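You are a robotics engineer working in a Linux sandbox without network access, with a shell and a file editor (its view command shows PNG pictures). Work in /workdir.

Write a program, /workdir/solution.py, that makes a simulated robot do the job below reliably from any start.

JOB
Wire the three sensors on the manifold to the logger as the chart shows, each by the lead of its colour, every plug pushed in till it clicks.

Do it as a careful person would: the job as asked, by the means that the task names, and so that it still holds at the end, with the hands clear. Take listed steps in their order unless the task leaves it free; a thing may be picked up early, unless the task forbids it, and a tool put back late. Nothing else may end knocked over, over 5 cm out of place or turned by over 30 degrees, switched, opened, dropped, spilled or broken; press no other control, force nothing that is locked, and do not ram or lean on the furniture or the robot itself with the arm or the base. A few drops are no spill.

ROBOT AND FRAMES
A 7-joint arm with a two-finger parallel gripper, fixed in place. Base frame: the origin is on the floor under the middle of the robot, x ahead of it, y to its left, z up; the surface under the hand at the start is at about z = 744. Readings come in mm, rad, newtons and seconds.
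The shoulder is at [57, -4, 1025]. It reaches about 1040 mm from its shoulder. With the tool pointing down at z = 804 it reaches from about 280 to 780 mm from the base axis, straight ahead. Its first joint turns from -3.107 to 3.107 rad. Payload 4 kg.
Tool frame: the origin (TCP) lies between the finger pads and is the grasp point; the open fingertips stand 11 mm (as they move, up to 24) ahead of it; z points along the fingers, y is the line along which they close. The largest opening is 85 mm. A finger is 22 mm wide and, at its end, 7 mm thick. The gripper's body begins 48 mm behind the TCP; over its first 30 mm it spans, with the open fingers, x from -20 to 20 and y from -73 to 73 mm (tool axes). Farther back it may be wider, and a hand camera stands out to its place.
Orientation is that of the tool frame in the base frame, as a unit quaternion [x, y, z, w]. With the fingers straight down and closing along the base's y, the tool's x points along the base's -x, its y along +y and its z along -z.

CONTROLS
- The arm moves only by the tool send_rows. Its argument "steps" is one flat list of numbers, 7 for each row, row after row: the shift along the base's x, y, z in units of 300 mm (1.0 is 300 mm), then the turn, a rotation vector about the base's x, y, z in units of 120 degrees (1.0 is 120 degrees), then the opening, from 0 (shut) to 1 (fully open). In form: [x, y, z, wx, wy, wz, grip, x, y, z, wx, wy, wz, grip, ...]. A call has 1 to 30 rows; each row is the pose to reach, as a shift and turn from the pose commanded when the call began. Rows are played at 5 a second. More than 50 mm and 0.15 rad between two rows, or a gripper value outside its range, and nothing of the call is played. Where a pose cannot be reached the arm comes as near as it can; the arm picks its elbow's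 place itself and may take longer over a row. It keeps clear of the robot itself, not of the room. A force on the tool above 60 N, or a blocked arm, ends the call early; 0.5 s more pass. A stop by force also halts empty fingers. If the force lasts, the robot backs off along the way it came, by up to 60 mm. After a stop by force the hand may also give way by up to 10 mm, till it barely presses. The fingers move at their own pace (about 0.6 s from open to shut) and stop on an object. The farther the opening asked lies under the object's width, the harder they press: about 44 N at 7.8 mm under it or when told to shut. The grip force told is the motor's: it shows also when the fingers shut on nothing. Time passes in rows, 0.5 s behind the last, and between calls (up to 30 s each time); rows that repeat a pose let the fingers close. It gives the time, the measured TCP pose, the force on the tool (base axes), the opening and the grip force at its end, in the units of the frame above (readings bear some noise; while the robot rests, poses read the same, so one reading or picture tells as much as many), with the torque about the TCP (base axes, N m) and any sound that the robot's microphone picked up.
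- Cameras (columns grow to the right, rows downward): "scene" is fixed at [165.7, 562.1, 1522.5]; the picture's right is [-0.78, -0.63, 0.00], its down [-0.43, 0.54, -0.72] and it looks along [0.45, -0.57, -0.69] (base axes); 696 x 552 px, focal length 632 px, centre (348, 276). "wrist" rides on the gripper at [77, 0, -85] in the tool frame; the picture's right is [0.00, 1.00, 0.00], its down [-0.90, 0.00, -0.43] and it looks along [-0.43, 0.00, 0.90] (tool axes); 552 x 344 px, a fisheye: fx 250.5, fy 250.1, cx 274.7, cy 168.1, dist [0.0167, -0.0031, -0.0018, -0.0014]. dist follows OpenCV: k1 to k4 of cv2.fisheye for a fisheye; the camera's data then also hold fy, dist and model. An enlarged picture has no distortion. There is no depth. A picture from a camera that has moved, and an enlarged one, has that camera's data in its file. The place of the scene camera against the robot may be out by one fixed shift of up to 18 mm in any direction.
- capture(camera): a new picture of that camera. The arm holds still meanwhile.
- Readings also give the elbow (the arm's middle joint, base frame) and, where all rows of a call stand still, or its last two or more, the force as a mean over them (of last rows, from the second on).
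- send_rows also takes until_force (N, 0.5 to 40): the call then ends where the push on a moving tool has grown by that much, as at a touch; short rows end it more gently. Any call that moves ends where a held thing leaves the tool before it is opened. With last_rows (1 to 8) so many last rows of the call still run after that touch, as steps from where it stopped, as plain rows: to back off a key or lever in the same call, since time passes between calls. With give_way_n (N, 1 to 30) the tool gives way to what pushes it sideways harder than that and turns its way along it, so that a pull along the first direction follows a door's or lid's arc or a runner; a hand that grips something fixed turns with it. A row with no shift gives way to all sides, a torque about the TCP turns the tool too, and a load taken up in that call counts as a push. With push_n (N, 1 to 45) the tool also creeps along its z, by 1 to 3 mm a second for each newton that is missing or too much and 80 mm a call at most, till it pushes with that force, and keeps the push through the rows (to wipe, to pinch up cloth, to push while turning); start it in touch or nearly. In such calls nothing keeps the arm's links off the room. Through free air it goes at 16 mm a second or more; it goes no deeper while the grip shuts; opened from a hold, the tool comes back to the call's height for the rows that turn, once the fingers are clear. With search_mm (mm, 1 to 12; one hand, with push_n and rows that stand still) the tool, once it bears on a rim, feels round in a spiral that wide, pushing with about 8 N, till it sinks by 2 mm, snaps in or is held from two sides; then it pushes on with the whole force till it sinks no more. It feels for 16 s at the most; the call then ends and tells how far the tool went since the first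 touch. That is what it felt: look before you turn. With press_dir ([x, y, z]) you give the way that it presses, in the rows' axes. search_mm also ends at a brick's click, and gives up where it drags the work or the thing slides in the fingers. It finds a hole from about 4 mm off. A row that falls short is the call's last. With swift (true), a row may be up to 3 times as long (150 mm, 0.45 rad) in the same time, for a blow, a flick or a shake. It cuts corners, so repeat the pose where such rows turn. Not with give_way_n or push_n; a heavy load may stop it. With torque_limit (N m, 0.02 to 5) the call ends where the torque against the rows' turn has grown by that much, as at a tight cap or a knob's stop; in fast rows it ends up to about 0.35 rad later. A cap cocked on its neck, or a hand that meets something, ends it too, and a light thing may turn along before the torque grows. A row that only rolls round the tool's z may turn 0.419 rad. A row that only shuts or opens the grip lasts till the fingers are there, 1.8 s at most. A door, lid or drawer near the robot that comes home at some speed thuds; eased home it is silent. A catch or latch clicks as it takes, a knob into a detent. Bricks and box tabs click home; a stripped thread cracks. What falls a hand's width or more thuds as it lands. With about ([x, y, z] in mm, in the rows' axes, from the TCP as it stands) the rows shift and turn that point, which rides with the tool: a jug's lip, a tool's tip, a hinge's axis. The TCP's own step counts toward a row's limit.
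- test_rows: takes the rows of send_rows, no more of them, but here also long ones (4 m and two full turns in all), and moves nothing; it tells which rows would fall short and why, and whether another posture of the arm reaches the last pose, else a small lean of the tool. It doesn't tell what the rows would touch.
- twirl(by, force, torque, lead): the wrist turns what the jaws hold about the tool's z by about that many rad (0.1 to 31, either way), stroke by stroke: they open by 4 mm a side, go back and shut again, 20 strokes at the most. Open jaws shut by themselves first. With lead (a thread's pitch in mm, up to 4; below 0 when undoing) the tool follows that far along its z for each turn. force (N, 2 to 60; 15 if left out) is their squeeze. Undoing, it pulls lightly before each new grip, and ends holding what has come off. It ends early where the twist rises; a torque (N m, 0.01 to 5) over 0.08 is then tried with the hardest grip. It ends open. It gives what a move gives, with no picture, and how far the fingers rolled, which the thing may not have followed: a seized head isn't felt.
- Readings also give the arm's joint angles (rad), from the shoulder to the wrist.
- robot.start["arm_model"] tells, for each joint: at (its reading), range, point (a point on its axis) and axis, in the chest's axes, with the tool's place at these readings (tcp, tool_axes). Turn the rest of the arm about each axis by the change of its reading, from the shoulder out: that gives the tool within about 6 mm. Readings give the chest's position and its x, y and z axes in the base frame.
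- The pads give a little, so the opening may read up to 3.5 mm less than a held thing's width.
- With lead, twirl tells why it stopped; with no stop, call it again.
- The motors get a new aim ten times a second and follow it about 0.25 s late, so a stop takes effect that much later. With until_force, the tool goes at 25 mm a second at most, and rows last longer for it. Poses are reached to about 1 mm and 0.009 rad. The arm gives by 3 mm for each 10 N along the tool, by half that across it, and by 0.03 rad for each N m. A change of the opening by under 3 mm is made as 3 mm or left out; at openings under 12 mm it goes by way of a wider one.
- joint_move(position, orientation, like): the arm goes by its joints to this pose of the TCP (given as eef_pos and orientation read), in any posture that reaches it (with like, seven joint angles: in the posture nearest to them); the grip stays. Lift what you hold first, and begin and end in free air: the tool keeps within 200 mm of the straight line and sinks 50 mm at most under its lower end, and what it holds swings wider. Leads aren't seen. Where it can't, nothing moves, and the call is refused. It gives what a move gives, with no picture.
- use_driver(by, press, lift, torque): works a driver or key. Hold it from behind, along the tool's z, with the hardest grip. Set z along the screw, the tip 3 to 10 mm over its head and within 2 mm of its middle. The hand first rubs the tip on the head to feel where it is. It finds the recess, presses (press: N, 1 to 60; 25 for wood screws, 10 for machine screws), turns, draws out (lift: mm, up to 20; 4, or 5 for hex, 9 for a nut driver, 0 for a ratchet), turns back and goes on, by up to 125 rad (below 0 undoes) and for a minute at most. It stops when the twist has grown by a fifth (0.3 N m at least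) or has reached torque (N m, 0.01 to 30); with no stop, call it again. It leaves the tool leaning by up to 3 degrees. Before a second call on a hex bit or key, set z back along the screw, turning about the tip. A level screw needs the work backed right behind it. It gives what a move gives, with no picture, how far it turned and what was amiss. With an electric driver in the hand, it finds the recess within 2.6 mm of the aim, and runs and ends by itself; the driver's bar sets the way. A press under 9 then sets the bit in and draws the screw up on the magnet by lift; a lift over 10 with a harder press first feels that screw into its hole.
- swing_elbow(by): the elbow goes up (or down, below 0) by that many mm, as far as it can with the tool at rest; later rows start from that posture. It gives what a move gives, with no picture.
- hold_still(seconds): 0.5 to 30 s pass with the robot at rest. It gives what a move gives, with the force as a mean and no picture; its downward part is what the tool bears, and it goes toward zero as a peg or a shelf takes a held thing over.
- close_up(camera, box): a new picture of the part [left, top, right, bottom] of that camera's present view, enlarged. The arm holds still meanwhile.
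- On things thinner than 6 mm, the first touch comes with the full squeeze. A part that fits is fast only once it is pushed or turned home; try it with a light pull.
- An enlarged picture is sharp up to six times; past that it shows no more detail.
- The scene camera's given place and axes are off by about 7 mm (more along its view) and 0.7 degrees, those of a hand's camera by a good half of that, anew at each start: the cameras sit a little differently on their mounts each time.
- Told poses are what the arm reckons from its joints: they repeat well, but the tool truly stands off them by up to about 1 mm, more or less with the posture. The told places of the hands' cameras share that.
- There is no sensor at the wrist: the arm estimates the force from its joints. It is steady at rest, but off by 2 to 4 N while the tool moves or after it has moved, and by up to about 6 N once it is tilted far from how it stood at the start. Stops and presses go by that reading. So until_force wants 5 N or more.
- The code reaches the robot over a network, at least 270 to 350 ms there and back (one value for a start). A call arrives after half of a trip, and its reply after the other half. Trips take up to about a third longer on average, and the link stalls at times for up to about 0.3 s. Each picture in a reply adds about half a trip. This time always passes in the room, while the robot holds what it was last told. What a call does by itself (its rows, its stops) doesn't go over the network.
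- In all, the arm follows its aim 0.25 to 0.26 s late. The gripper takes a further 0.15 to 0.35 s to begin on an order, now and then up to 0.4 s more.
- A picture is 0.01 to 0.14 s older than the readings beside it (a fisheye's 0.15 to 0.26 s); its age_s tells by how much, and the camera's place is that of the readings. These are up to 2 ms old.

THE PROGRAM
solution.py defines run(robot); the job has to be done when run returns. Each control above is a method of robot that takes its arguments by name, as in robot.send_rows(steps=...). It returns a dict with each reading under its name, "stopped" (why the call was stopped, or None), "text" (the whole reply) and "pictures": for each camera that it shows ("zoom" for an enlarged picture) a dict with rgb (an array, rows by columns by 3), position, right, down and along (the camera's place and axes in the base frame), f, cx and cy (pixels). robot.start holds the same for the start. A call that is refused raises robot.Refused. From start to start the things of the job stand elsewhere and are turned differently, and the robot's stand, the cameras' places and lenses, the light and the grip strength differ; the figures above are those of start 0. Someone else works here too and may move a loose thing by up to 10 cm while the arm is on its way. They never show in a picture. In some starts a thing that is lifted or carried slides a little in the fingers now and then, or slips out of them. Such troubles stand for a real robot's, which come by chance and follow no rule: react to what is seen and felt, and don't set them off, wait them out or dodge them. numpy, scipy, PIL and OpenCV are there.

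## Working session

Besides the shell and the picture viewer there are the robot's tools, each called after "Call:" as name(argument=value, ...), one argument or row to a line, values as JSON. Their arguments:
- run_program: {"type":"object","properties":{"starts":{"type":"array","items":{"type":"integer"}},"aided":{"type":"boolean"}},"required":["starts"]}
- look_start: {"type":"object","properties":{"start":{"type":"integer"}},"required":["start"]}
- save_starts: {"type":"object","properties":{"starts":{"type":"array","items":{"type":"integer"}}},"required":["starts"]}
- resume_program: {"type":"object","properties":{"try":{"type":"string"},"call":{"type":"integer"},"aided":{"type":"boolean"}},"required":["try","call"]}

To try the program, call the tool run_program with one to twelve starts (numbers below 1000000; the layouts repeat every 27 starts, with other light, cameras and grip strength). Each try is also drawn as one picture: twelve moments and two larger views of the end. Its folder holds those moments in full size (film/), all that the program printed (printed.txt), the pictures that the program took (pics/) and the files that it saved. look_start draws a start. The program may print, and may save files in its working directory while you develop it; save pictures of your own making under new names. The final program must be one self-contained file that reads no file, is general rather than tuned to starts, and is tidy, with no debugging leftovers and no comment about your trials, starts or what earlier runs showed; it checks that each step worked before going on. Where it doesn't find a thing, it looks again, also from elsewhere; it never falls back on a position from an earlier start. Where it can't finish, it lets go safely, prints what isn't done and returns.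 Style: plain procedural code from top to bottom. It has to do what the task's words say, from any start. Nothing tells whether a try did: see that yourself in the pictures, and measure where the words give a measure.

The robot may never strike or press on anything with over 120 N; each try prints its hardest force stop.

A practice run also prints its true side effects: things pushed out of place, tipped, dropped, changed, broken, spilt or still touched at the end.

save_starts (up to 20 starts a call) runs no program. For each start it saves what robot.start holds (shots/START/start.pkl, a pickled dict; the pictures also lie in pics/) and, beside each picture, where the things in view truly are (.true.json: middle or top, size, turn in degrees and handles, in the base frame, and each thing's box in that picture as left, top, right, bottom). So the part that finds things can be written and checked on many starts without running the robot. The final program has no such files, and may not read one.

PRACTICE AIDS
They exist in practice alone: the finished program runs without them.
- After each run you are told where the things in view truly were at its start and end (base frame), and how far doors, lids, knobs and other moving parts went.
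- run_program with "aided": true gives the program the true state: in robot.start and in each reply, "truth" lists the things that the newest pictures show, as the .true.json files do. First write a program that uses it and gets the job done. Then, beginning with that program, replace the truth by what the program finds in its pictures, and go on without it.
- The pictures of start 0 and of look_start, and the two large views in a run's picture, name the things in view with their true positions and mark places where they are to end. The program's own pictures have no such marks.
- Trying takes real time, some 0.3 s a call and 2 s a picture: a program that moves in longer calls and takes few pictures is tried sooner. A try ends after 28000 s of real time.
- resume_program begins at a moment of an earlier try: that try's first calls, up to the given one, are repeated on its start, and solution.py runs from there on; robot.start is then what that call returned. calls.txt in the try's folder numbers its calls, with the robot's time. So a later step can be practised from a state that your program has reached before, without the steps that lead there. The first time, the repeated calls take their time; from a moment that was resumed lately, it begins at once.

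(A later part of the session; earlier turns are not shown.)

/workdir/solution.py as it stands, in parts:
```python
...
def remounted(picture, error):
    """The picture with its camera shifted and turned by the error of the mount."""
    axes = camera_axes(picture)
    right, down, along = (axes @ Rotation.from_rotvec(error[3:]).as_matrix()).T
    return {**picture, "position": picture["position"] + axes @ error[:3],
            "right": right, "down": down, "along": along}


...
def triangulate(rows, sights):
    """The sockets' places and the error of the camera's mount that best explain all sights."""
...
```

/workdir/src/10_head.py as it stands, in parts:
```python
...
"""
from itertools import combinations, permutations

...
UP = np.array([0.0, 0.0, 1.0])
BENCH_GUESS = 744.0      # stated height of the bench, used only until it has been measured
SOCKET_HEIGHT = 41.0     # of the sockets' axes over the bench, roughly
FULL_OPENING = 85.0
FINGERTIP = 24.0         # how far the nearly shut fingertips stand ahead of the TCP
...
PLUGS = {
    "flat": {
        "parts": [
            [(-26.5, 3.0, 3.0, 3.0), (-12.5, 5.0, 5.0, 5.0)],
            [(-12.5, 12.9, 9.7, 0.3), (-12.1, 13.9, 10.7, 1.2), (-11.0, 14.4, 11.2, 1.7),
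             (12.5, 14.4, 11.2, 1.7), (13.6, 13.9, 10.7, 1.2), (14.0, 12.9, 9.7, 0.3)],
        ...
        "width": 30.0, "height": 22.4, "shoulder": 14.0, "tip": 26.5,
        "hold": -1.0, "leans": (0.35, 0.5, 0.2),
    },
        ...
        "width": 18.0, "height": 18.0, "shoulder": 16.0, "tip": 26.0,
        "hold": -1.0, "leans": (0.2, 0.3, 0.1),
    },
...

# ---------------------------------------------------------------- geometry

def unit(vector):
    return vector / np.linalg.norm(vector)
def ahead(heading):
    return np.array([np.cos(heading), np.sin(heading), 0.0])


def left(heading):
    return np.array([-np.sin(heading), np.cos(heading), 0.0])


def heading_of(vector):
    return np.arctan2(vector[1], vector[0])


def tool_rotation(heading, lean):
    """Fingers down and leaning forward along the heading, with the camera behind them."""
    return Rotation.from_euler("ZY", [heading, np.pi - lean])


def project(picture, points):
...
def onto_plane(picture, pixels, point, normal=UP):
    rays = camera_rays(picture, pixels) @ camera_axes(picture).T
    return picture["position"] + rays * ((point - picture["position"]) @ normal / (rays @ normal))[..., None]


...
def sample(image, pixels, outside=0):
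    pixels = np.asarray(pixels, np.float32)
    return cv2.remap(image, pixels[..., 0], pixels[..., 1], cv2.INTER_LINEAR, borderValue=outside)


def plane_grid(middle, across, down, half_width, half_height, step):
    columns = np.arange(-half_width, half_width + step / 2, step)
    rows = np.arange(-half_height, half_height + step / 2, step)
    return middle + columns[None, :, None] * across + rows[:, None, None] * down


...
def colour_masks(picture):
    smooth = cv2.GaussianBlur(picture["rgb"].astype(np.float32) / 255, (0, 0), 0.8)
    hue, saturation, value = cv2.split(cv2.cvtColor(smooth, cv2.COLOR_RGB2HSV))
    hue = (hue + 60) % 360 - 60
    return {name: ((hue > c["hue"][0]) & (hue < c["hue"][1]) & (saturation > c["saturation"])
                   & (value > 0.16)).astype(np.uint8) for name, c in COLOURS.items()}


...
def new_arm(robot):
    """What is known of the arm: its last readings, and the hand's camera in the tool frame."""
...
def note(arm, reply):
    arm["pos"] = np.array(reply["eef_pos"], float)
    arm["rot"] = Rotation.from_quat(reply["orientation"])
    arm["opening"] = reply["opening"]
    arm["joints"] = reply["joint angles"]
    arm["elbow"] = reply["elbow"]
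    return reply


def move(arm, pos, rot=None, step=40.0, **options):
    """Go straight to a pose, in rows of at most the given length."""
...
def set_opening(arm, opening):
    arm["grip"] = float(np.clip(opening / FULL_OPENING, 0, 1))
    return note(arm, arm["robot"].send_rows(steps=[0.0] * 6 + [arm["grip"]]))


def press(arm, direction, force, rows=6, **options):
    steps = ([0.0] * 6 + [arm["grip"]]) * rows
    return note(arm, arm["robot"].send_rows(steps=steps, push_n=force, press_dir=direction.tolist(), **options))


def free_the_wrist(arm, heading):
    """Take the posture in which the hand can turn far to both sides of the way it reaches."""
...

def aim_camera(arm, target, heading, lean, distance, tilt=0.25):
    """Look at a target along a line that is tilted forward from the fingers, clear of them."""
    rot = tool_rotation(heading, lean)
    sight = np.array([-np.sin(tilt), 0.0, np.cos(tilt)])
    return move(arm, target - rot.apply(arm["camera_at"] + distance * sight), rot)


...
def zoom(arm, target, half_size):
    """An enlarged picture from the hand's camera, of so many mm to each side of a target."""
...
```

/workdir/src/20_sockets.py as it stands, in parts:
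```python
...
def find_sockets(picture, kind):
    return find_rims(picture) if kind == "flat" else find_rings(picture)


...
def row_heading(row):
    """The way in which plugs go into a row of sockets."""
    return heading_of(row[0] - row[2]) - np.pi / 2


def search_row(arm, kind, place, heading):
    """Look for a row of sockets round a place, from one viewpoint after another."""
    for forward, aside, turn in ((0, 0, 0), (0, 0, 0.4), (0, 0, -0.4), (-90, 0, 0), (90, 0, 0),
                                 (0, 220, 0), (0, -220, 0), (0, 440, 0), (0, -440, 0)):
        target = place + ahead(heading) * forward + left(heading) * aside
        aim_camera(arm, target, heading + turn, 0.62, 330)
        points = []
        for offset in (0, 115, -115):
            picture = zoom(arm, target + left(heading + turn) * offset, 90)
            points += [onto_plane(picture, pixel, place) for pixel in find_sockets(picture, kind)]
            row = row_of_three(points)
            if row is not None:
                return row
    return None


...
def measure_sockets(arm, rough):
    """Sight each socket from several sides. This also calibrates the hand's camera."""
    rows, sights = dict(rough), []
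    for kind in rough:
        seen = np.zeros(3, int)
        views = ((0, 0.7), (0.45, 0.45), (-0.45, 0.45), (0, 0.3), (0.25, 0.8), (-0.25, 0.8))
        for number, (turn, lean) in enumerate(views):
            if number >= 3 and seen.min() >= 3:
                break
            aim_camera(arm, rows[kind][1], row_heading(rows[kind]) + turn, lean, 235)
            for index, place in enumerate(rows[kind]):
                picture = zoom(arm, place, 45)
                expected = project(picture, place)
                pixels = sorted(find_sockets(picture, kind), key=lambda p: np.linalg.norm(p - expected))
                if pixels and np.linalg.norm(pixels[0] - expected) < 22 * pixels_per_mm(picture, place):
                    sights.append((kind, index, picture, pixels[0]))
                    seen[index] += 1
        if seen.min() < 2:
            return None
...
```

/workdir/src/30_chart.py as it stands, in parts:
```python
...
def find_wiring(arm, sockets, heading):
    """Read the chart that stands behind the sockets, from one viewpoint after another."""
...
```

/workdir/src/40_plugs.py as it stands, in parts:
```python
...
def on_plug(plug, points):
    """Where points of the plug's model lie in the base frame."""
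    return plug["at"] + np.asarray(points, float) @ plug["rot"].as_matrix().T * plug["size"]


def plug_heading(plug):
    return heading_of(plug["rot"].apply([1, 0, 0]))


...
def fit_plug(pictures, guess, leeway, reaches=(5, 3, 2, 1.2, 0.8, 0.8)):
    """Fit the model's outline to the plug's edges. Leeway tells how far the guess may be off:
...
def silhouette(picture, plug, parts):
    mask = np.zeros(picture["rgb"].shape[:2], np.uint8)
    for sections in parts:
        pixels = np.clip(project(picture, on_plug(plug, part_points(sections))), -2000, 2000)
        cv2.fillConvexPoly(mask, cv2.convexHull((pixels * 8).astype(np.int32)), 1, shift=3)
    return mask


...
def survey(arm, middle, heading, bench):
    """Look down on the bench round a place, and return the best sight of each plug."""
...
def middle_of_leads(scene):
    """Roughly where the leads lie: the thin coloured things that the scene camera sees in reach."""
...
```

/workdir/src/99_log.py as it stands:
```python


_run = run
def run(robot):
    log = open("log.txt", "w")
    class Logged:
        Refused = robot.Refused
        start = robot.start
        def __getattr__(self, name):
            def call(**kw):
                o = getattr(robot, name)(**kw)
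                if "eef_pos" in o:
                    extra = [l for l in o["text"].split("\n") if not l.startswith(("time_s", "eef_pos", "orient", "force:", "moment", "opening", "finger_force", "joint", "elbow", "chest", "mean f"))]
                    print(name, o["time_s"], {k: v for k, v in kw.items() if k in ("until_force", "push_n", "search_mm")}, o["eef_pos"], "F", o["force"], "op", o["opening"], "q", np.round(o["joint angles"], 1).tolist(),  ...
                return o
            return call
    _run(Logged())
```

```bash
cd /workdir && python - <<'E'
s=open('src/10_head.py').read()
s=s.replace('''    arm["elbow"] = reply["elbow"]
''','''    arm["snapped"] = arm.get("snapped") or "snap" in str(reply.get("heard"))
''')
s=s.replace('''def aim_camera(arm, target, heading, lean, distance, tilt=0.25):
    """Look at a target along a line that is tilted forward from the fingers, clear of them."""
''','''def keep_elbow_out(arm):
    """With the elbow out to the right, the wrist stays clear of its limits and its dead point."""
    joints = arm["joints"]
    if joints[5] > 0 or joints[2] > 0:
        free_the_wrist(arm, heading_of(arm["pos"]))
    elif -np.sin(joints[1]) * np.sin(joints[2]) < 0.5 and joints[6] > -2.0:
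        note(arm, arm["robot"].swing_elbow(by=-60))


def aim_camera(arm, target, heading, lean, distance, tilt=0.25):
    """Look at a target along a line that is tilted forward from the fingers, clear of them."""
    keep_elbow_out(arm)
''')
s=s.replace('''"hold": -1.0, "leans": (0.35, 0.5, 0.2),''','''"hold": -3.0, "leans": (0.3, 0.45, 0.15),''')
s=s.replace('''"hold": -1.0, "leans": (0.2, 0.3, 0.1),''','''"hold": -4.0, "leans": (0.2, 0.3, 0.1),''')
open('src/10_head.py','w').write(s)
s=open('src/20_sockets.py').read()
s=s.replace("aim_camera(arm, target, heading + turn, 0.62, 330)","aim_camera(arm, target, heading + turn, 0.55, 330, tilt=0.3)")
s=s.replace("views = ((0, 0.7), (0.45, 0.45), (-0.45, 0.45), (0, 0.3), (0.25, 0.8), (-0.25, 0.8))",
"views = ((0, 0.55, 0.4), (0.45, 0.45, 0.25), (-0.45, 0.45, 0.25), (0, 0.3, 0.25), (0.25, 0.6, 0.4), (-0.25, 0.6, 0.4))")
s=s.replace("for number, (turn, lean) in enumerate(views):","for number, (turn, lean, tilt) in enumerate(views):")
s=s.replace("row_heading(rows[kind]) + turn, lean, 235)","row_heading(rows[kind]) + turn, lean, 240, tilt)")
open('src/20_sockets.py','w').write(s)
E
cat > src/50_take.py <<'E'
# ---------------------------------------------------------------- taking a plug

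def box(middle, heading, half_sizes):
    return {"middle": middle, "axes": Rotation.from_euler("z", heading).as_matrix(), "half": np.array(half_sizes)}


def obstacles(sockets):
    """Boxes round the logger, the manifold with its hoses, and the plugs that are in."""
    boxes = []
    for kind in PLUGS:
        first, middle, last = (socket for socket in sockets if socket["kind"] == kind)
        heading, width = middle["heading"], 0.85 * np.linalg.norm(first["at"] - last["at"])
        for behind, top in ((-2, 50),) if kind == "round" else ((-2, 17), (40, 105)):
            boxes.append(box(middle["at"] + ahead(heading) * (behind + 100), heading, (100, width, top)))
    return boxes + [box(socket["at"] - ahead(socket["heading"]) * 22, socket["heading"], (22, 15, 12))
                    for socket in sockets if socket.get("filled")]


def clearance(pos, rot, opening, boxes):
    """The least gap between the hand, in a pose, and the boxes."""
    profile = ((11, opening / 2 + 7, FINGERTIP), (11, opening / 2 + 9, 5), (12, opening / 2 + 12, -14),
               (18, opening / 2 + 28, -30), (20, 62, -50), (20, 68, -78))
    points = [(x * front, y * side, z) for x, y, z in profile for front in (-1, 1) for side in (-1, 1)]
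    points += [(x, y, -70) for x in (70, 110) for y in (-45, 0, 45)]
    points = pos + rot.apply(points)
    return min((np.abs((points - b["middle"]) @ b["axes"]) - b["half"]).max(1).min() for b in boxes)


def clutter_round(plug):
    """A map of the leads and the other plugs round a plug, in mm along and across it."""
    picture, heading = plug["picture"], plug_heading(plug)
    own = silhouette(picture, {**plug, "size": plug["size"] * 1.08}, PLUGS[plug["kind"]]["parts"])
    others = np.any(list(colour_masks(picture).values()), 0) & (cv2.dilate(own, np.ones((3, 3), np.uint8)) == 0)
    grid = plane_grid(plug["at"] - UP * 5, ahead(heading), left(heading), 50, 50, 1.0)
    return sample(others.astype(np.float32), project(picture, grid))


def plan_grip(plug, boxes):
    """The grip that best keeps the fingers off leads and fixtures. Its cost is 0 at best."""
    shape, clutter = PLUGS[plug["kind"]], clutter_round(plug)
    width, best = shape["width"] * plug["size"], None
    spots = plane_grid(np.zeros(3), ahead(0), left(0), 50, 50, 1.0)[clutter > 0.5]
    for turn, shift, play, lean in product((0, 0.2, -0.2, 0.4, -0.4, 0.6, -0.6), (0, -3, 3), (14, 8), shape["leans"]):
        hold = shape["hold"] * plug["size"] + shift
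        opening = width / np.cos(turn) + 24 * abs(np.tan(turn)) + play
        along, across = ((spots - ahead(0) * hold) @ way for way in (ahead(turn), left(turn)))
        covered = np.count_nonzero((np.abs(along) < 13) & (np.abs(across) < opening / 2 + 8))
        rot = tool_rotation(plug_heading(plug) + turn, lean)
        over_bench = 5.0 if covered > 10 else 1.5
        sunk = (shape["height"] * plug["size"] / 2 - over_bench - 11 * np.sin(lean)) / np.cos(lean)
        pos = plug["at"] + plug["rot"].apply([hold, 0, 0]) - rot.apply([0, 0, FINGERTIP - min(sunk, 6.0)])
        cost = (covered / 20 + 12 * abs(turn) + 0.3 * abs(shift) + 0.1 * (14 - play)
                + 3 * abs(lean - shape["leans"][0]) + (covered > 10) * 20 * lean
                + 2 * max(0.0, 5 - clearance(pos, rot, opening, boxes)))
        if best is None or cost < best["cost"]:
            best = {"pos": pos, "rot": rot, "opening": opening, "hold": hold, "turn": turn, "cost": cost,
                    "covered": covered, "lean": lean, "gap": clearance(pos, rot, opening, boxes)}
    return best


def in_tool(arm, plug):
    back = arm["rot"].inv()
    return {**plug, "at": back.apply(plug["at"] - arm["pos"]), "rot": back * plug["rot"]}


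def in_base(arm, held):
    return {**held, "at": arm["pos"] + arm["rot"].apply(held["at"]), "rot": arm["rot"] * held["rot"]}


def measure_plug(arm, plug, boxes):
    """Look at a plug from above and then from over the grip. None if it isn't where it was."""
    aim_camera(arm, plug["at"], plug_heading(plug), 0.08, 290, tilt=0.02)
    above = zoom(arm, plug["at"], 60)
    seen = fit_plug([above], plug, (6, 6, 1.5, 0.02, 0.04, 0.3, 0.03))
    print("  above", (seen["at"] - plug["at"]).round(1), round(seen["fit"], 2))
    if seen["fit"] < 0.5:
        return None
    grip = plan_grip({**seen, "picture": above}, boxes)
    move(arm, grip["pos"] + UP * 75, grip["rot"])
    both = fit_plug([above, zoom(arm, seen["at"], 40)], seen, (3, 3, 3, 0.04, 0.08, 0.1, 0.03))
    print("  both", both["at"].round(1), both["rot"].as_euler("ZYX", degrees=True).round(1), round(both["size"], 3), round(both["fit"], 2))
    return {**both, "picture": above} if both["fit"] > 0.5 else None


def take_plug(arm, plug, boxes):
    """Grip a plug on the bench. Returns its pose in the tool frame, or None with the hand raised."""
    plug = measure_plug(arm, plug, boxes)
    if plug is None:
        return None
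    grip, shape = plan_grip(plug, boxes), PLUGS[plug["kind"]]
    print("  grip", {k: round(float(v), 2) for k, v in grip.items() if k not in ("pos", "rot")})
    arm["grip"] = grip["opening"] / FULL_OPENING
    move(arm, grip["pos"] + UP * 32, grip["rot"])
    move(arm, grip["pos"], grip["rot"], step=5, until_force=7)
    print("  down", (arm["pos"] - grip["pos"]).round(1))
    if arm["pos"][2] < grip["pos"][2] + 3.5:
        set_opening(arm, 0)
        print("  shut", arm["opening"], round(shape["width"] * plug["size"], 1))
        if -3.5 < arm["opening"] - shape["width"] * plug["size"] < 2.0:
            held = in_tool(arm, {**plug, "rot": Rotation.from_euler("z", heading_of(arm["rot"].apply([0, 1, 0])) - np.pi / 2)})
            held["at"] = held["at"] * [1, 0, 1]
            guess = in_base(arm, held)
            seen = fit_plug([zoom(arm, guess["at"], 30)], guess, (3, 0.7, 0.3, 0.02, 0.02, 0.03, 0.02))
            print("  held", guess["rot"].inv().apply(seen["at"] - guess["at"]).round(1), np.degrees((guess["rot"].inv() * seen["rot"]).as_rotvec()).round(1), round(seen["size"], 3), round(seen["fit"], 2))
            if seen["fit"] > 0.4:
                return in_tool(arm, seen)
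        set_opening(arm, grip["opening"])
    move(arm, arm["pos"] + UP * 110)
    return None


E
cat > src/60_insert.py <<'E'
# ---------------------------------------------------------------- plugging in

def carry(arm, held, at, heading, **options):
    """Bring the held plug to a place, level and pointing along a heading."""
    rot = Rotation.from_euler("z", heading) * held["rot"].inv()
    return move(arm, at - rot.apply(held["at"]), rot, **options)


def still_held(arm, held):
    return arm["opening"] > 0.6 * PLUGS[held["kind"]]["width"]


def depth_in(arm, held, socket):
    """How far the held plug's tip is past the face of a socket."""
    tip = on_plug(in_base(arm, held), [PLUGS[held["kind"]]["tip"], 0, 0])
    return (tip - socket["at"]) @ ahead(socket["heading"])


def before(socket, held, gap):
    """Where the plug's middle is when its tip stands a gap before the socket."""
    return socket["at"] - ahead(socket["heading"]) * (PLUGS[held["kind"]]["tip"] * held["size"] + gap)


def bring_to_socket(arm, held, socket, sockets):
    """Lift the plug over the leads, and bring it in front of its socket, clear of the fixtures."""
    heading, forward = socket["heading"], ahead(socket["heading"])
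    nearest_face = min(other["at"] @ forward for other in sockets)
    start = in_base(arm, held)
    over = np.array([*start["at"][:2], socket["at"][2] + 22])
    carry(arm, held, over, plug_heading(start), step=20)
    for place in (over, before(socket, held, 35) + UP * 22):
        if still_held(arm, held):
            carry(arm, held, place - forward * max(0.0, place @ forward - nearest_face + 62), heading, step=25)
    if still_held(arm, held):
        carry(arm, held, before(socket, held, 35), heading, step=15)


def sight_plug_and_socket(arm, held, socket):
    """See in one picture how the plug sits in the fingers and where its socket lies."""
    guess = in_base(arm, held)
    picture = zoom(arm, guess["at"] + UP * 8 + ahead(socket["heading"]) * 10, 40)
    seen = fit_plug([picture], guess, (3, 0.5, 2, 0.01, 0.15, 0.02, 0.002))
    print("  sight", guess["rot"].inv().apply(seen["at"] - guess["at"]).round(1), np.degrees((guess["rot"].inv() * seen["rot"]).as_rotvec()).round(1), round(seen["fit"], 2))
    for pixel in find_sockets(picture, socket["kind"]):
        place = onto_plane(picture, pixel, socket["at"], ahead(socket["heading"]))
        print("  socket", round((place - socket["at"]) @ left(socket["heading"]), 1), round((place - socket["at"])[2], 1))
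        if np.linalg.norm(place - socket["at"]) < 4:
            socket = {**socket, "at": place}
    return (in_tool(arm, seen) if seen["fit"] > 0.4 else None), socket


def offset(arm, held, socket):
    tip = on_plug(in_base(arm, held), [PLUGS[held["kind"]]["tip"], 0, 0]) - socket["at"]
    return np.array([tip @ ahead(socket["heading"]), tip @ left(socket["heading"]), tip[2]]).round(1)


def push_in(arm, held, socket):
    """Feel the plug into its socket and push, harder each time, till it snaps."""
    heading, forward = socket["heading"], ahead(socket["heading"])
    arm["snapped"] = False
    carry(arm, held, before(socket, held, 5), heading, step=10)
    carry(arm, held, before(socket, held, 3), heading)
    print("  near", offset(arm, held, socket))
    carry(arm, held, before(socket, held, -4), heading, step=1.5, until_force=6)
    print("  touch", offset(arm, held, socket))
    r = press(arm, forward, 12)
    print("  12", offset(arm, held, socket), r["force"], arm["snapped"])
    if depth_in(arm, held, socket) < 3.5:
        r = press(arm, forward, 14, search_mm=4)
        print("  search", offset(arm, held, socket), r["stopped"])
    if depth_in(arm, held, socket) > 3.5:
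        for force in (22, 32, 45):
            if not arm["snapped"]:
                r = press(arm, forward, force)
                print(" ", force, offset(arm, held, socket), r["force"], arm["snapped"])
    r = press(arm, forward, 1)
    print("  relaxed", offset(arm, held, socket), r["force"])
    return arm["snapped"]


def let_go(arm, held):
    set_opening(arm, PLUGS[held["kind"]]["width"] * held["size"] + 14)
    move(arm, arm["pos"] + UP * 35 - ahead(plug_heading(in_base(arm, held))) * 8, step=15)
    move(arm, arm["pos"] + UP * 90)


def put_down(arm, held, socket):
    """Lay the held plug on the bench in front of its socket."""
    place = before(socket, held, 70)
    carry(arm, held, place, socket["heading"], step=15)
    carry(arm, held, place - UP * (SOCKET_HEIGHT - PLUGS[held["kind"]]["height"] / 2 - 2), socket["heading"],
          step=5, until_force=7)


def connect(arm, plug, socket, sockets):
    """Take a plug from the bench and plug it in. True if it snapped home."""
    held = take_plug(arm, plug, obstacles(sockets))
    if held is None:
        return False
    bring_to_socket(arm, held, socket, sockets)
    snapped = False
    for _ in range(3):
        if snapped or not still_held(arm, held):
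            break
        seen, target = sight_plug_and_socket(arm, held, socket)
        if seen is None:
            break
        held = seen
        snapped = push_in(arm, held, target)
        if not snapped:
            carry(arm, held, before(target, held, 35), socket["heading"], step=10)
    if not snapped and still_held(arm, held):
        put_down(arm, held, socket)
    let_go(arm, held)
    return snapped


E
cat > src/70_run.py <<'E'
# ---------------------------------------------------------------- the job

def run(robot):
    arm = new_arm(robot)
    middle = middle_of_leads(robot.start["pictures"]["scene"])
    heading = heading_of(middle)
    free_the_wrist(arm, heading)
    plugs = survey(arm, middle, heading, BENCH_GUESS)
    groups = {kind: np.mean([p["at"] for p in plugs.values() if p["kind"] == kind], 0) for kind in PLUGS}
    heading = heading_of(groups["flat"] - groups["round"]) - np.pi / 2
    rough = {}
    for kind in ("round", "flat"):
        place = groups[kind] + ahead(heading) * 120
        place[2] = BENCH_GUESS + SOCKET_HEIGHT
        rough[kind] = search_row(arm, kind, place, heading)
    sockets = measure_sockets(arm, rough)
    for s in sockets: print(s['kind'], s['at'].round(1), np.degrees(s['heading']).round(1), len(s['views']))
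    heading = sockets[0]["heading"]
    bench = np.mean([socket["at"][2] for socket in sockets]) - SOCKET_HEIGHT
    wiring = find_wiring(arm, sockets, heading)
    middle = (groups["flat"] + groups["round"]) / 2
    for _ in range(14):
        open_ends = [name for name, socket in wiring.items() if not socket.get("filled")]
        if not open_ends:
            break
        plugs = survey(arm, middle, heading, bench)
        boxes = obstacles(sockets)
        costs = {name: plan_grip(plugs[name], boxes)["cost"] - plugs[name]["at"] @ ahead(heading) / 60
                 for name in open_ends if name in plugs}
        print({"-".join(n): round(c, 1) for n, c in costs.items()})
        name = min(costs, key=costs.get)
        print(name, plugs[name]["at"].round())
        wiring[name]["filled"] = connect(arm, plugs[name], wiring[name], sockets)
    print("done", {n: s.get("filled") for n, s in wiring.items()})
E
sed -i 's/^from itertools import combinations, permutations/from itertools import combinations, permutations, product/' src/10_head.py
cat > mk.sh <<'E'
#!/bin/bash
cd /workdir/src; cat 10_head.py 20_sockets.py 30_chart.py 40_plugs.py 50_take.py 60_insert.py 70_run.py $@ > ../solution.py
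E
./mk.sh 99_log.py && python -c "import solution"
```

```text
(no output)
```

Call:
run_program(
  starts=[0],
)

```text
start 0: the program ran to its end; ended at 458 s after 256 calls; force stops 0; side effects: none; picture: runs/012_start0/film.png
truly, at the start (base frame, mm): red calibration lead middle [435.0, 183.0, 744.0]; red sensor plug middle [652.0, 430.0, 755.0], turned -100.0 degrees; red logger plug middle [467.0, -154.0, 753.0], turned -117.0 degrees; yellow calibration lead middle [512.0, 114.0, 747.0]; yellow sensor plug middle [619.0, 313.0, 755.0], turned -89.0 degrees; yellow logger plug middle [601.0, -38.0, 753.0], turned -52.0 degrees; blue calibration lead middle [495.0, 127.0, 750.0]; blue sensor plug middle [577.0, 198.0, 756.0], turned -105.0 degrees; blue logger plug middle [575.0, 53.0, 753.0], turned -70.0 degrees
truly, at the end (base frame, mm): red calibration lead middle [501.0, 160.0, 754.0]; red sensor plug middle [690.0, 381.0, 784.0], turned -93.0 degrees; red logger plug middle [651.0, -85.0, 786.0], turned -94.0 degrees; yellow calibration lead middle [577.0, 67.0, 756.0]; yellow sensor plug middle [682.0, 274.0, 785.0], turned -95.0 degrees; yellow logger plug middle [645.0, -154.0, 784.0], turned -95.0 degrees; blue calibration lead middle [586.0, 86.0, 767.0]; blue sensor plug middle [673.0, 167.0, 785.0], turned -95.0 degrees; blue logger plug middle [657.0, -15.0, 784.0], turned -94.0 degrees
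1  1.1] [-12.2, -1.1, 4.8] False
  search [ 3.4 -0.3  1. ] stopped in row 6: it sank and bears again, or is held from two sides; the commanded pose is now the measured one
  relaxed [ 3.3 -0.2  1. ] [-0.2, 1.3, -1.3]
  sight [ 0.   0.1 -0.6] [-0.   0.6  0.2] 0.96
  socket -0.7 -0.3
  socket 0.3 -2.7
  near [-3.2  0.5 -0.5]
  touch [-3.2  0.6 -0.1]
  12 [-3.3  0.8 -0.5] [-12.0, -1.3, 2.5] False
  search [ 2.5 -0.4  3.1] stopped in row 6: it sank and bears again, or is held from two sides; the commanded pose is now the measured one
  relaxed [ 2.5 -0.4  3.1] [0.1, -0.2, 0.6]
  sight [-0.   0.   0.2] [-0.  -0.2  0. ] 0.96
  socket -0.7 -0.8
  near [-2.9  0.1  0.4]
  touch [-1.3  0.   1.2]
  12 [ 2.4 -0.1  1.2] [-10.5, -1.2, 4.6] False
  search [2.8 0.1 1.3] stopped in row 6: it sank and bears again, or is held from two sides; the commanded pose is now the measured one
  relaxed [2.8 0.  1.4] [-2.5, 2.1, -0.6]
{'blue-flat': np.float64(-9.6), 'red-round': np.float64(-8.0)}
('blue', 'flat') [593. 175. 750.]
  above [0.7 0.1 0.1] 0.94
  both [593.7 175.  751.1] [-4.   2.8  0.6] 1.022 0.84
  grip {'opening': 44.65, 'hold': -3.07, 'turn': 0.0, 'cost': 0.0, 'covered': 0.0, 'lean': 0.3, 'gap': 50.62}
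  down [-0.4 -0.2 -0.1]
  shut 30.0 30.7
  held [-1.4  0.3 -0.1] [-0.3 -1.1 -0. ] 0.995 0.79
  sight [ 1.6 -0.  -1.2] [0.2 0.8 0.1] 0.95
  socket -0.5 -1.0
  near [-3.6 -0.3 -0. ]
  touch [0.5 0.  0.4]
  12 [ 4.1 -0.1  0.3] [-12.3, -1.0, 3.1] False
  22 [ 5.5 -0.2  0.5] [-21.9, -3.5, 5.5] False
  32 [10.1 -0.1 -0.2] [-33.5, -4.0, 8.3] True
  relaxed [10.3 -0.3 -0.2] [-1.8, -0.3, 1.1]
{'red-round': np.float64(-8.0)}
('red', 'round') [ 468. -152.  748.]
  above [-0.9  0.2  0.1] 0.97
  both [ 467.  -151.5  748.8] [-28.4  -2.1   0.9] 0.999 0.96
  grip {'opening': 31.99, 'hold': -4.0, 'turn': 0.0, 'cost': 0.0, 'covered': 0.0, 'lean': 0.2, 'gap': 122.76}
  down [ 0.3 -0.1  2.2]
  shut 17.2 18.0
  held [-1.2  0.2 -0. ] [-0.   0.1  0.1] 0.989 0.66
  sight [ 1.4 -0.1 -1.1] [ 0.  -1.2 -0. ] 0.73
  socket 0.1 -1.7
  near [-3.  -0.3  0.3]
  touch [-1.8  0.5 -0. ]
  12 [-1.7  0.   0. ] [-10.7, 1.8, 4.8] False
  search [4.1 0.2 1.5] stopped in row 6: it sank and bears again, or is held from two sides; the commanded pose is now the measured one
  22 [ 8.5 -0.   1.2] [-23.5, 1.6, 6.1] True
  relaxed [ 8.6 -0.   1.2] [-3.1, 0.9, -0.7]
done {('red', 'flat'): True, ('yellow', 'flat'): True, ('blue', 'flat'): True, ('red', 'round'): True, ('yellow', 'round'): True, ('blue', 'round'): True}
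```

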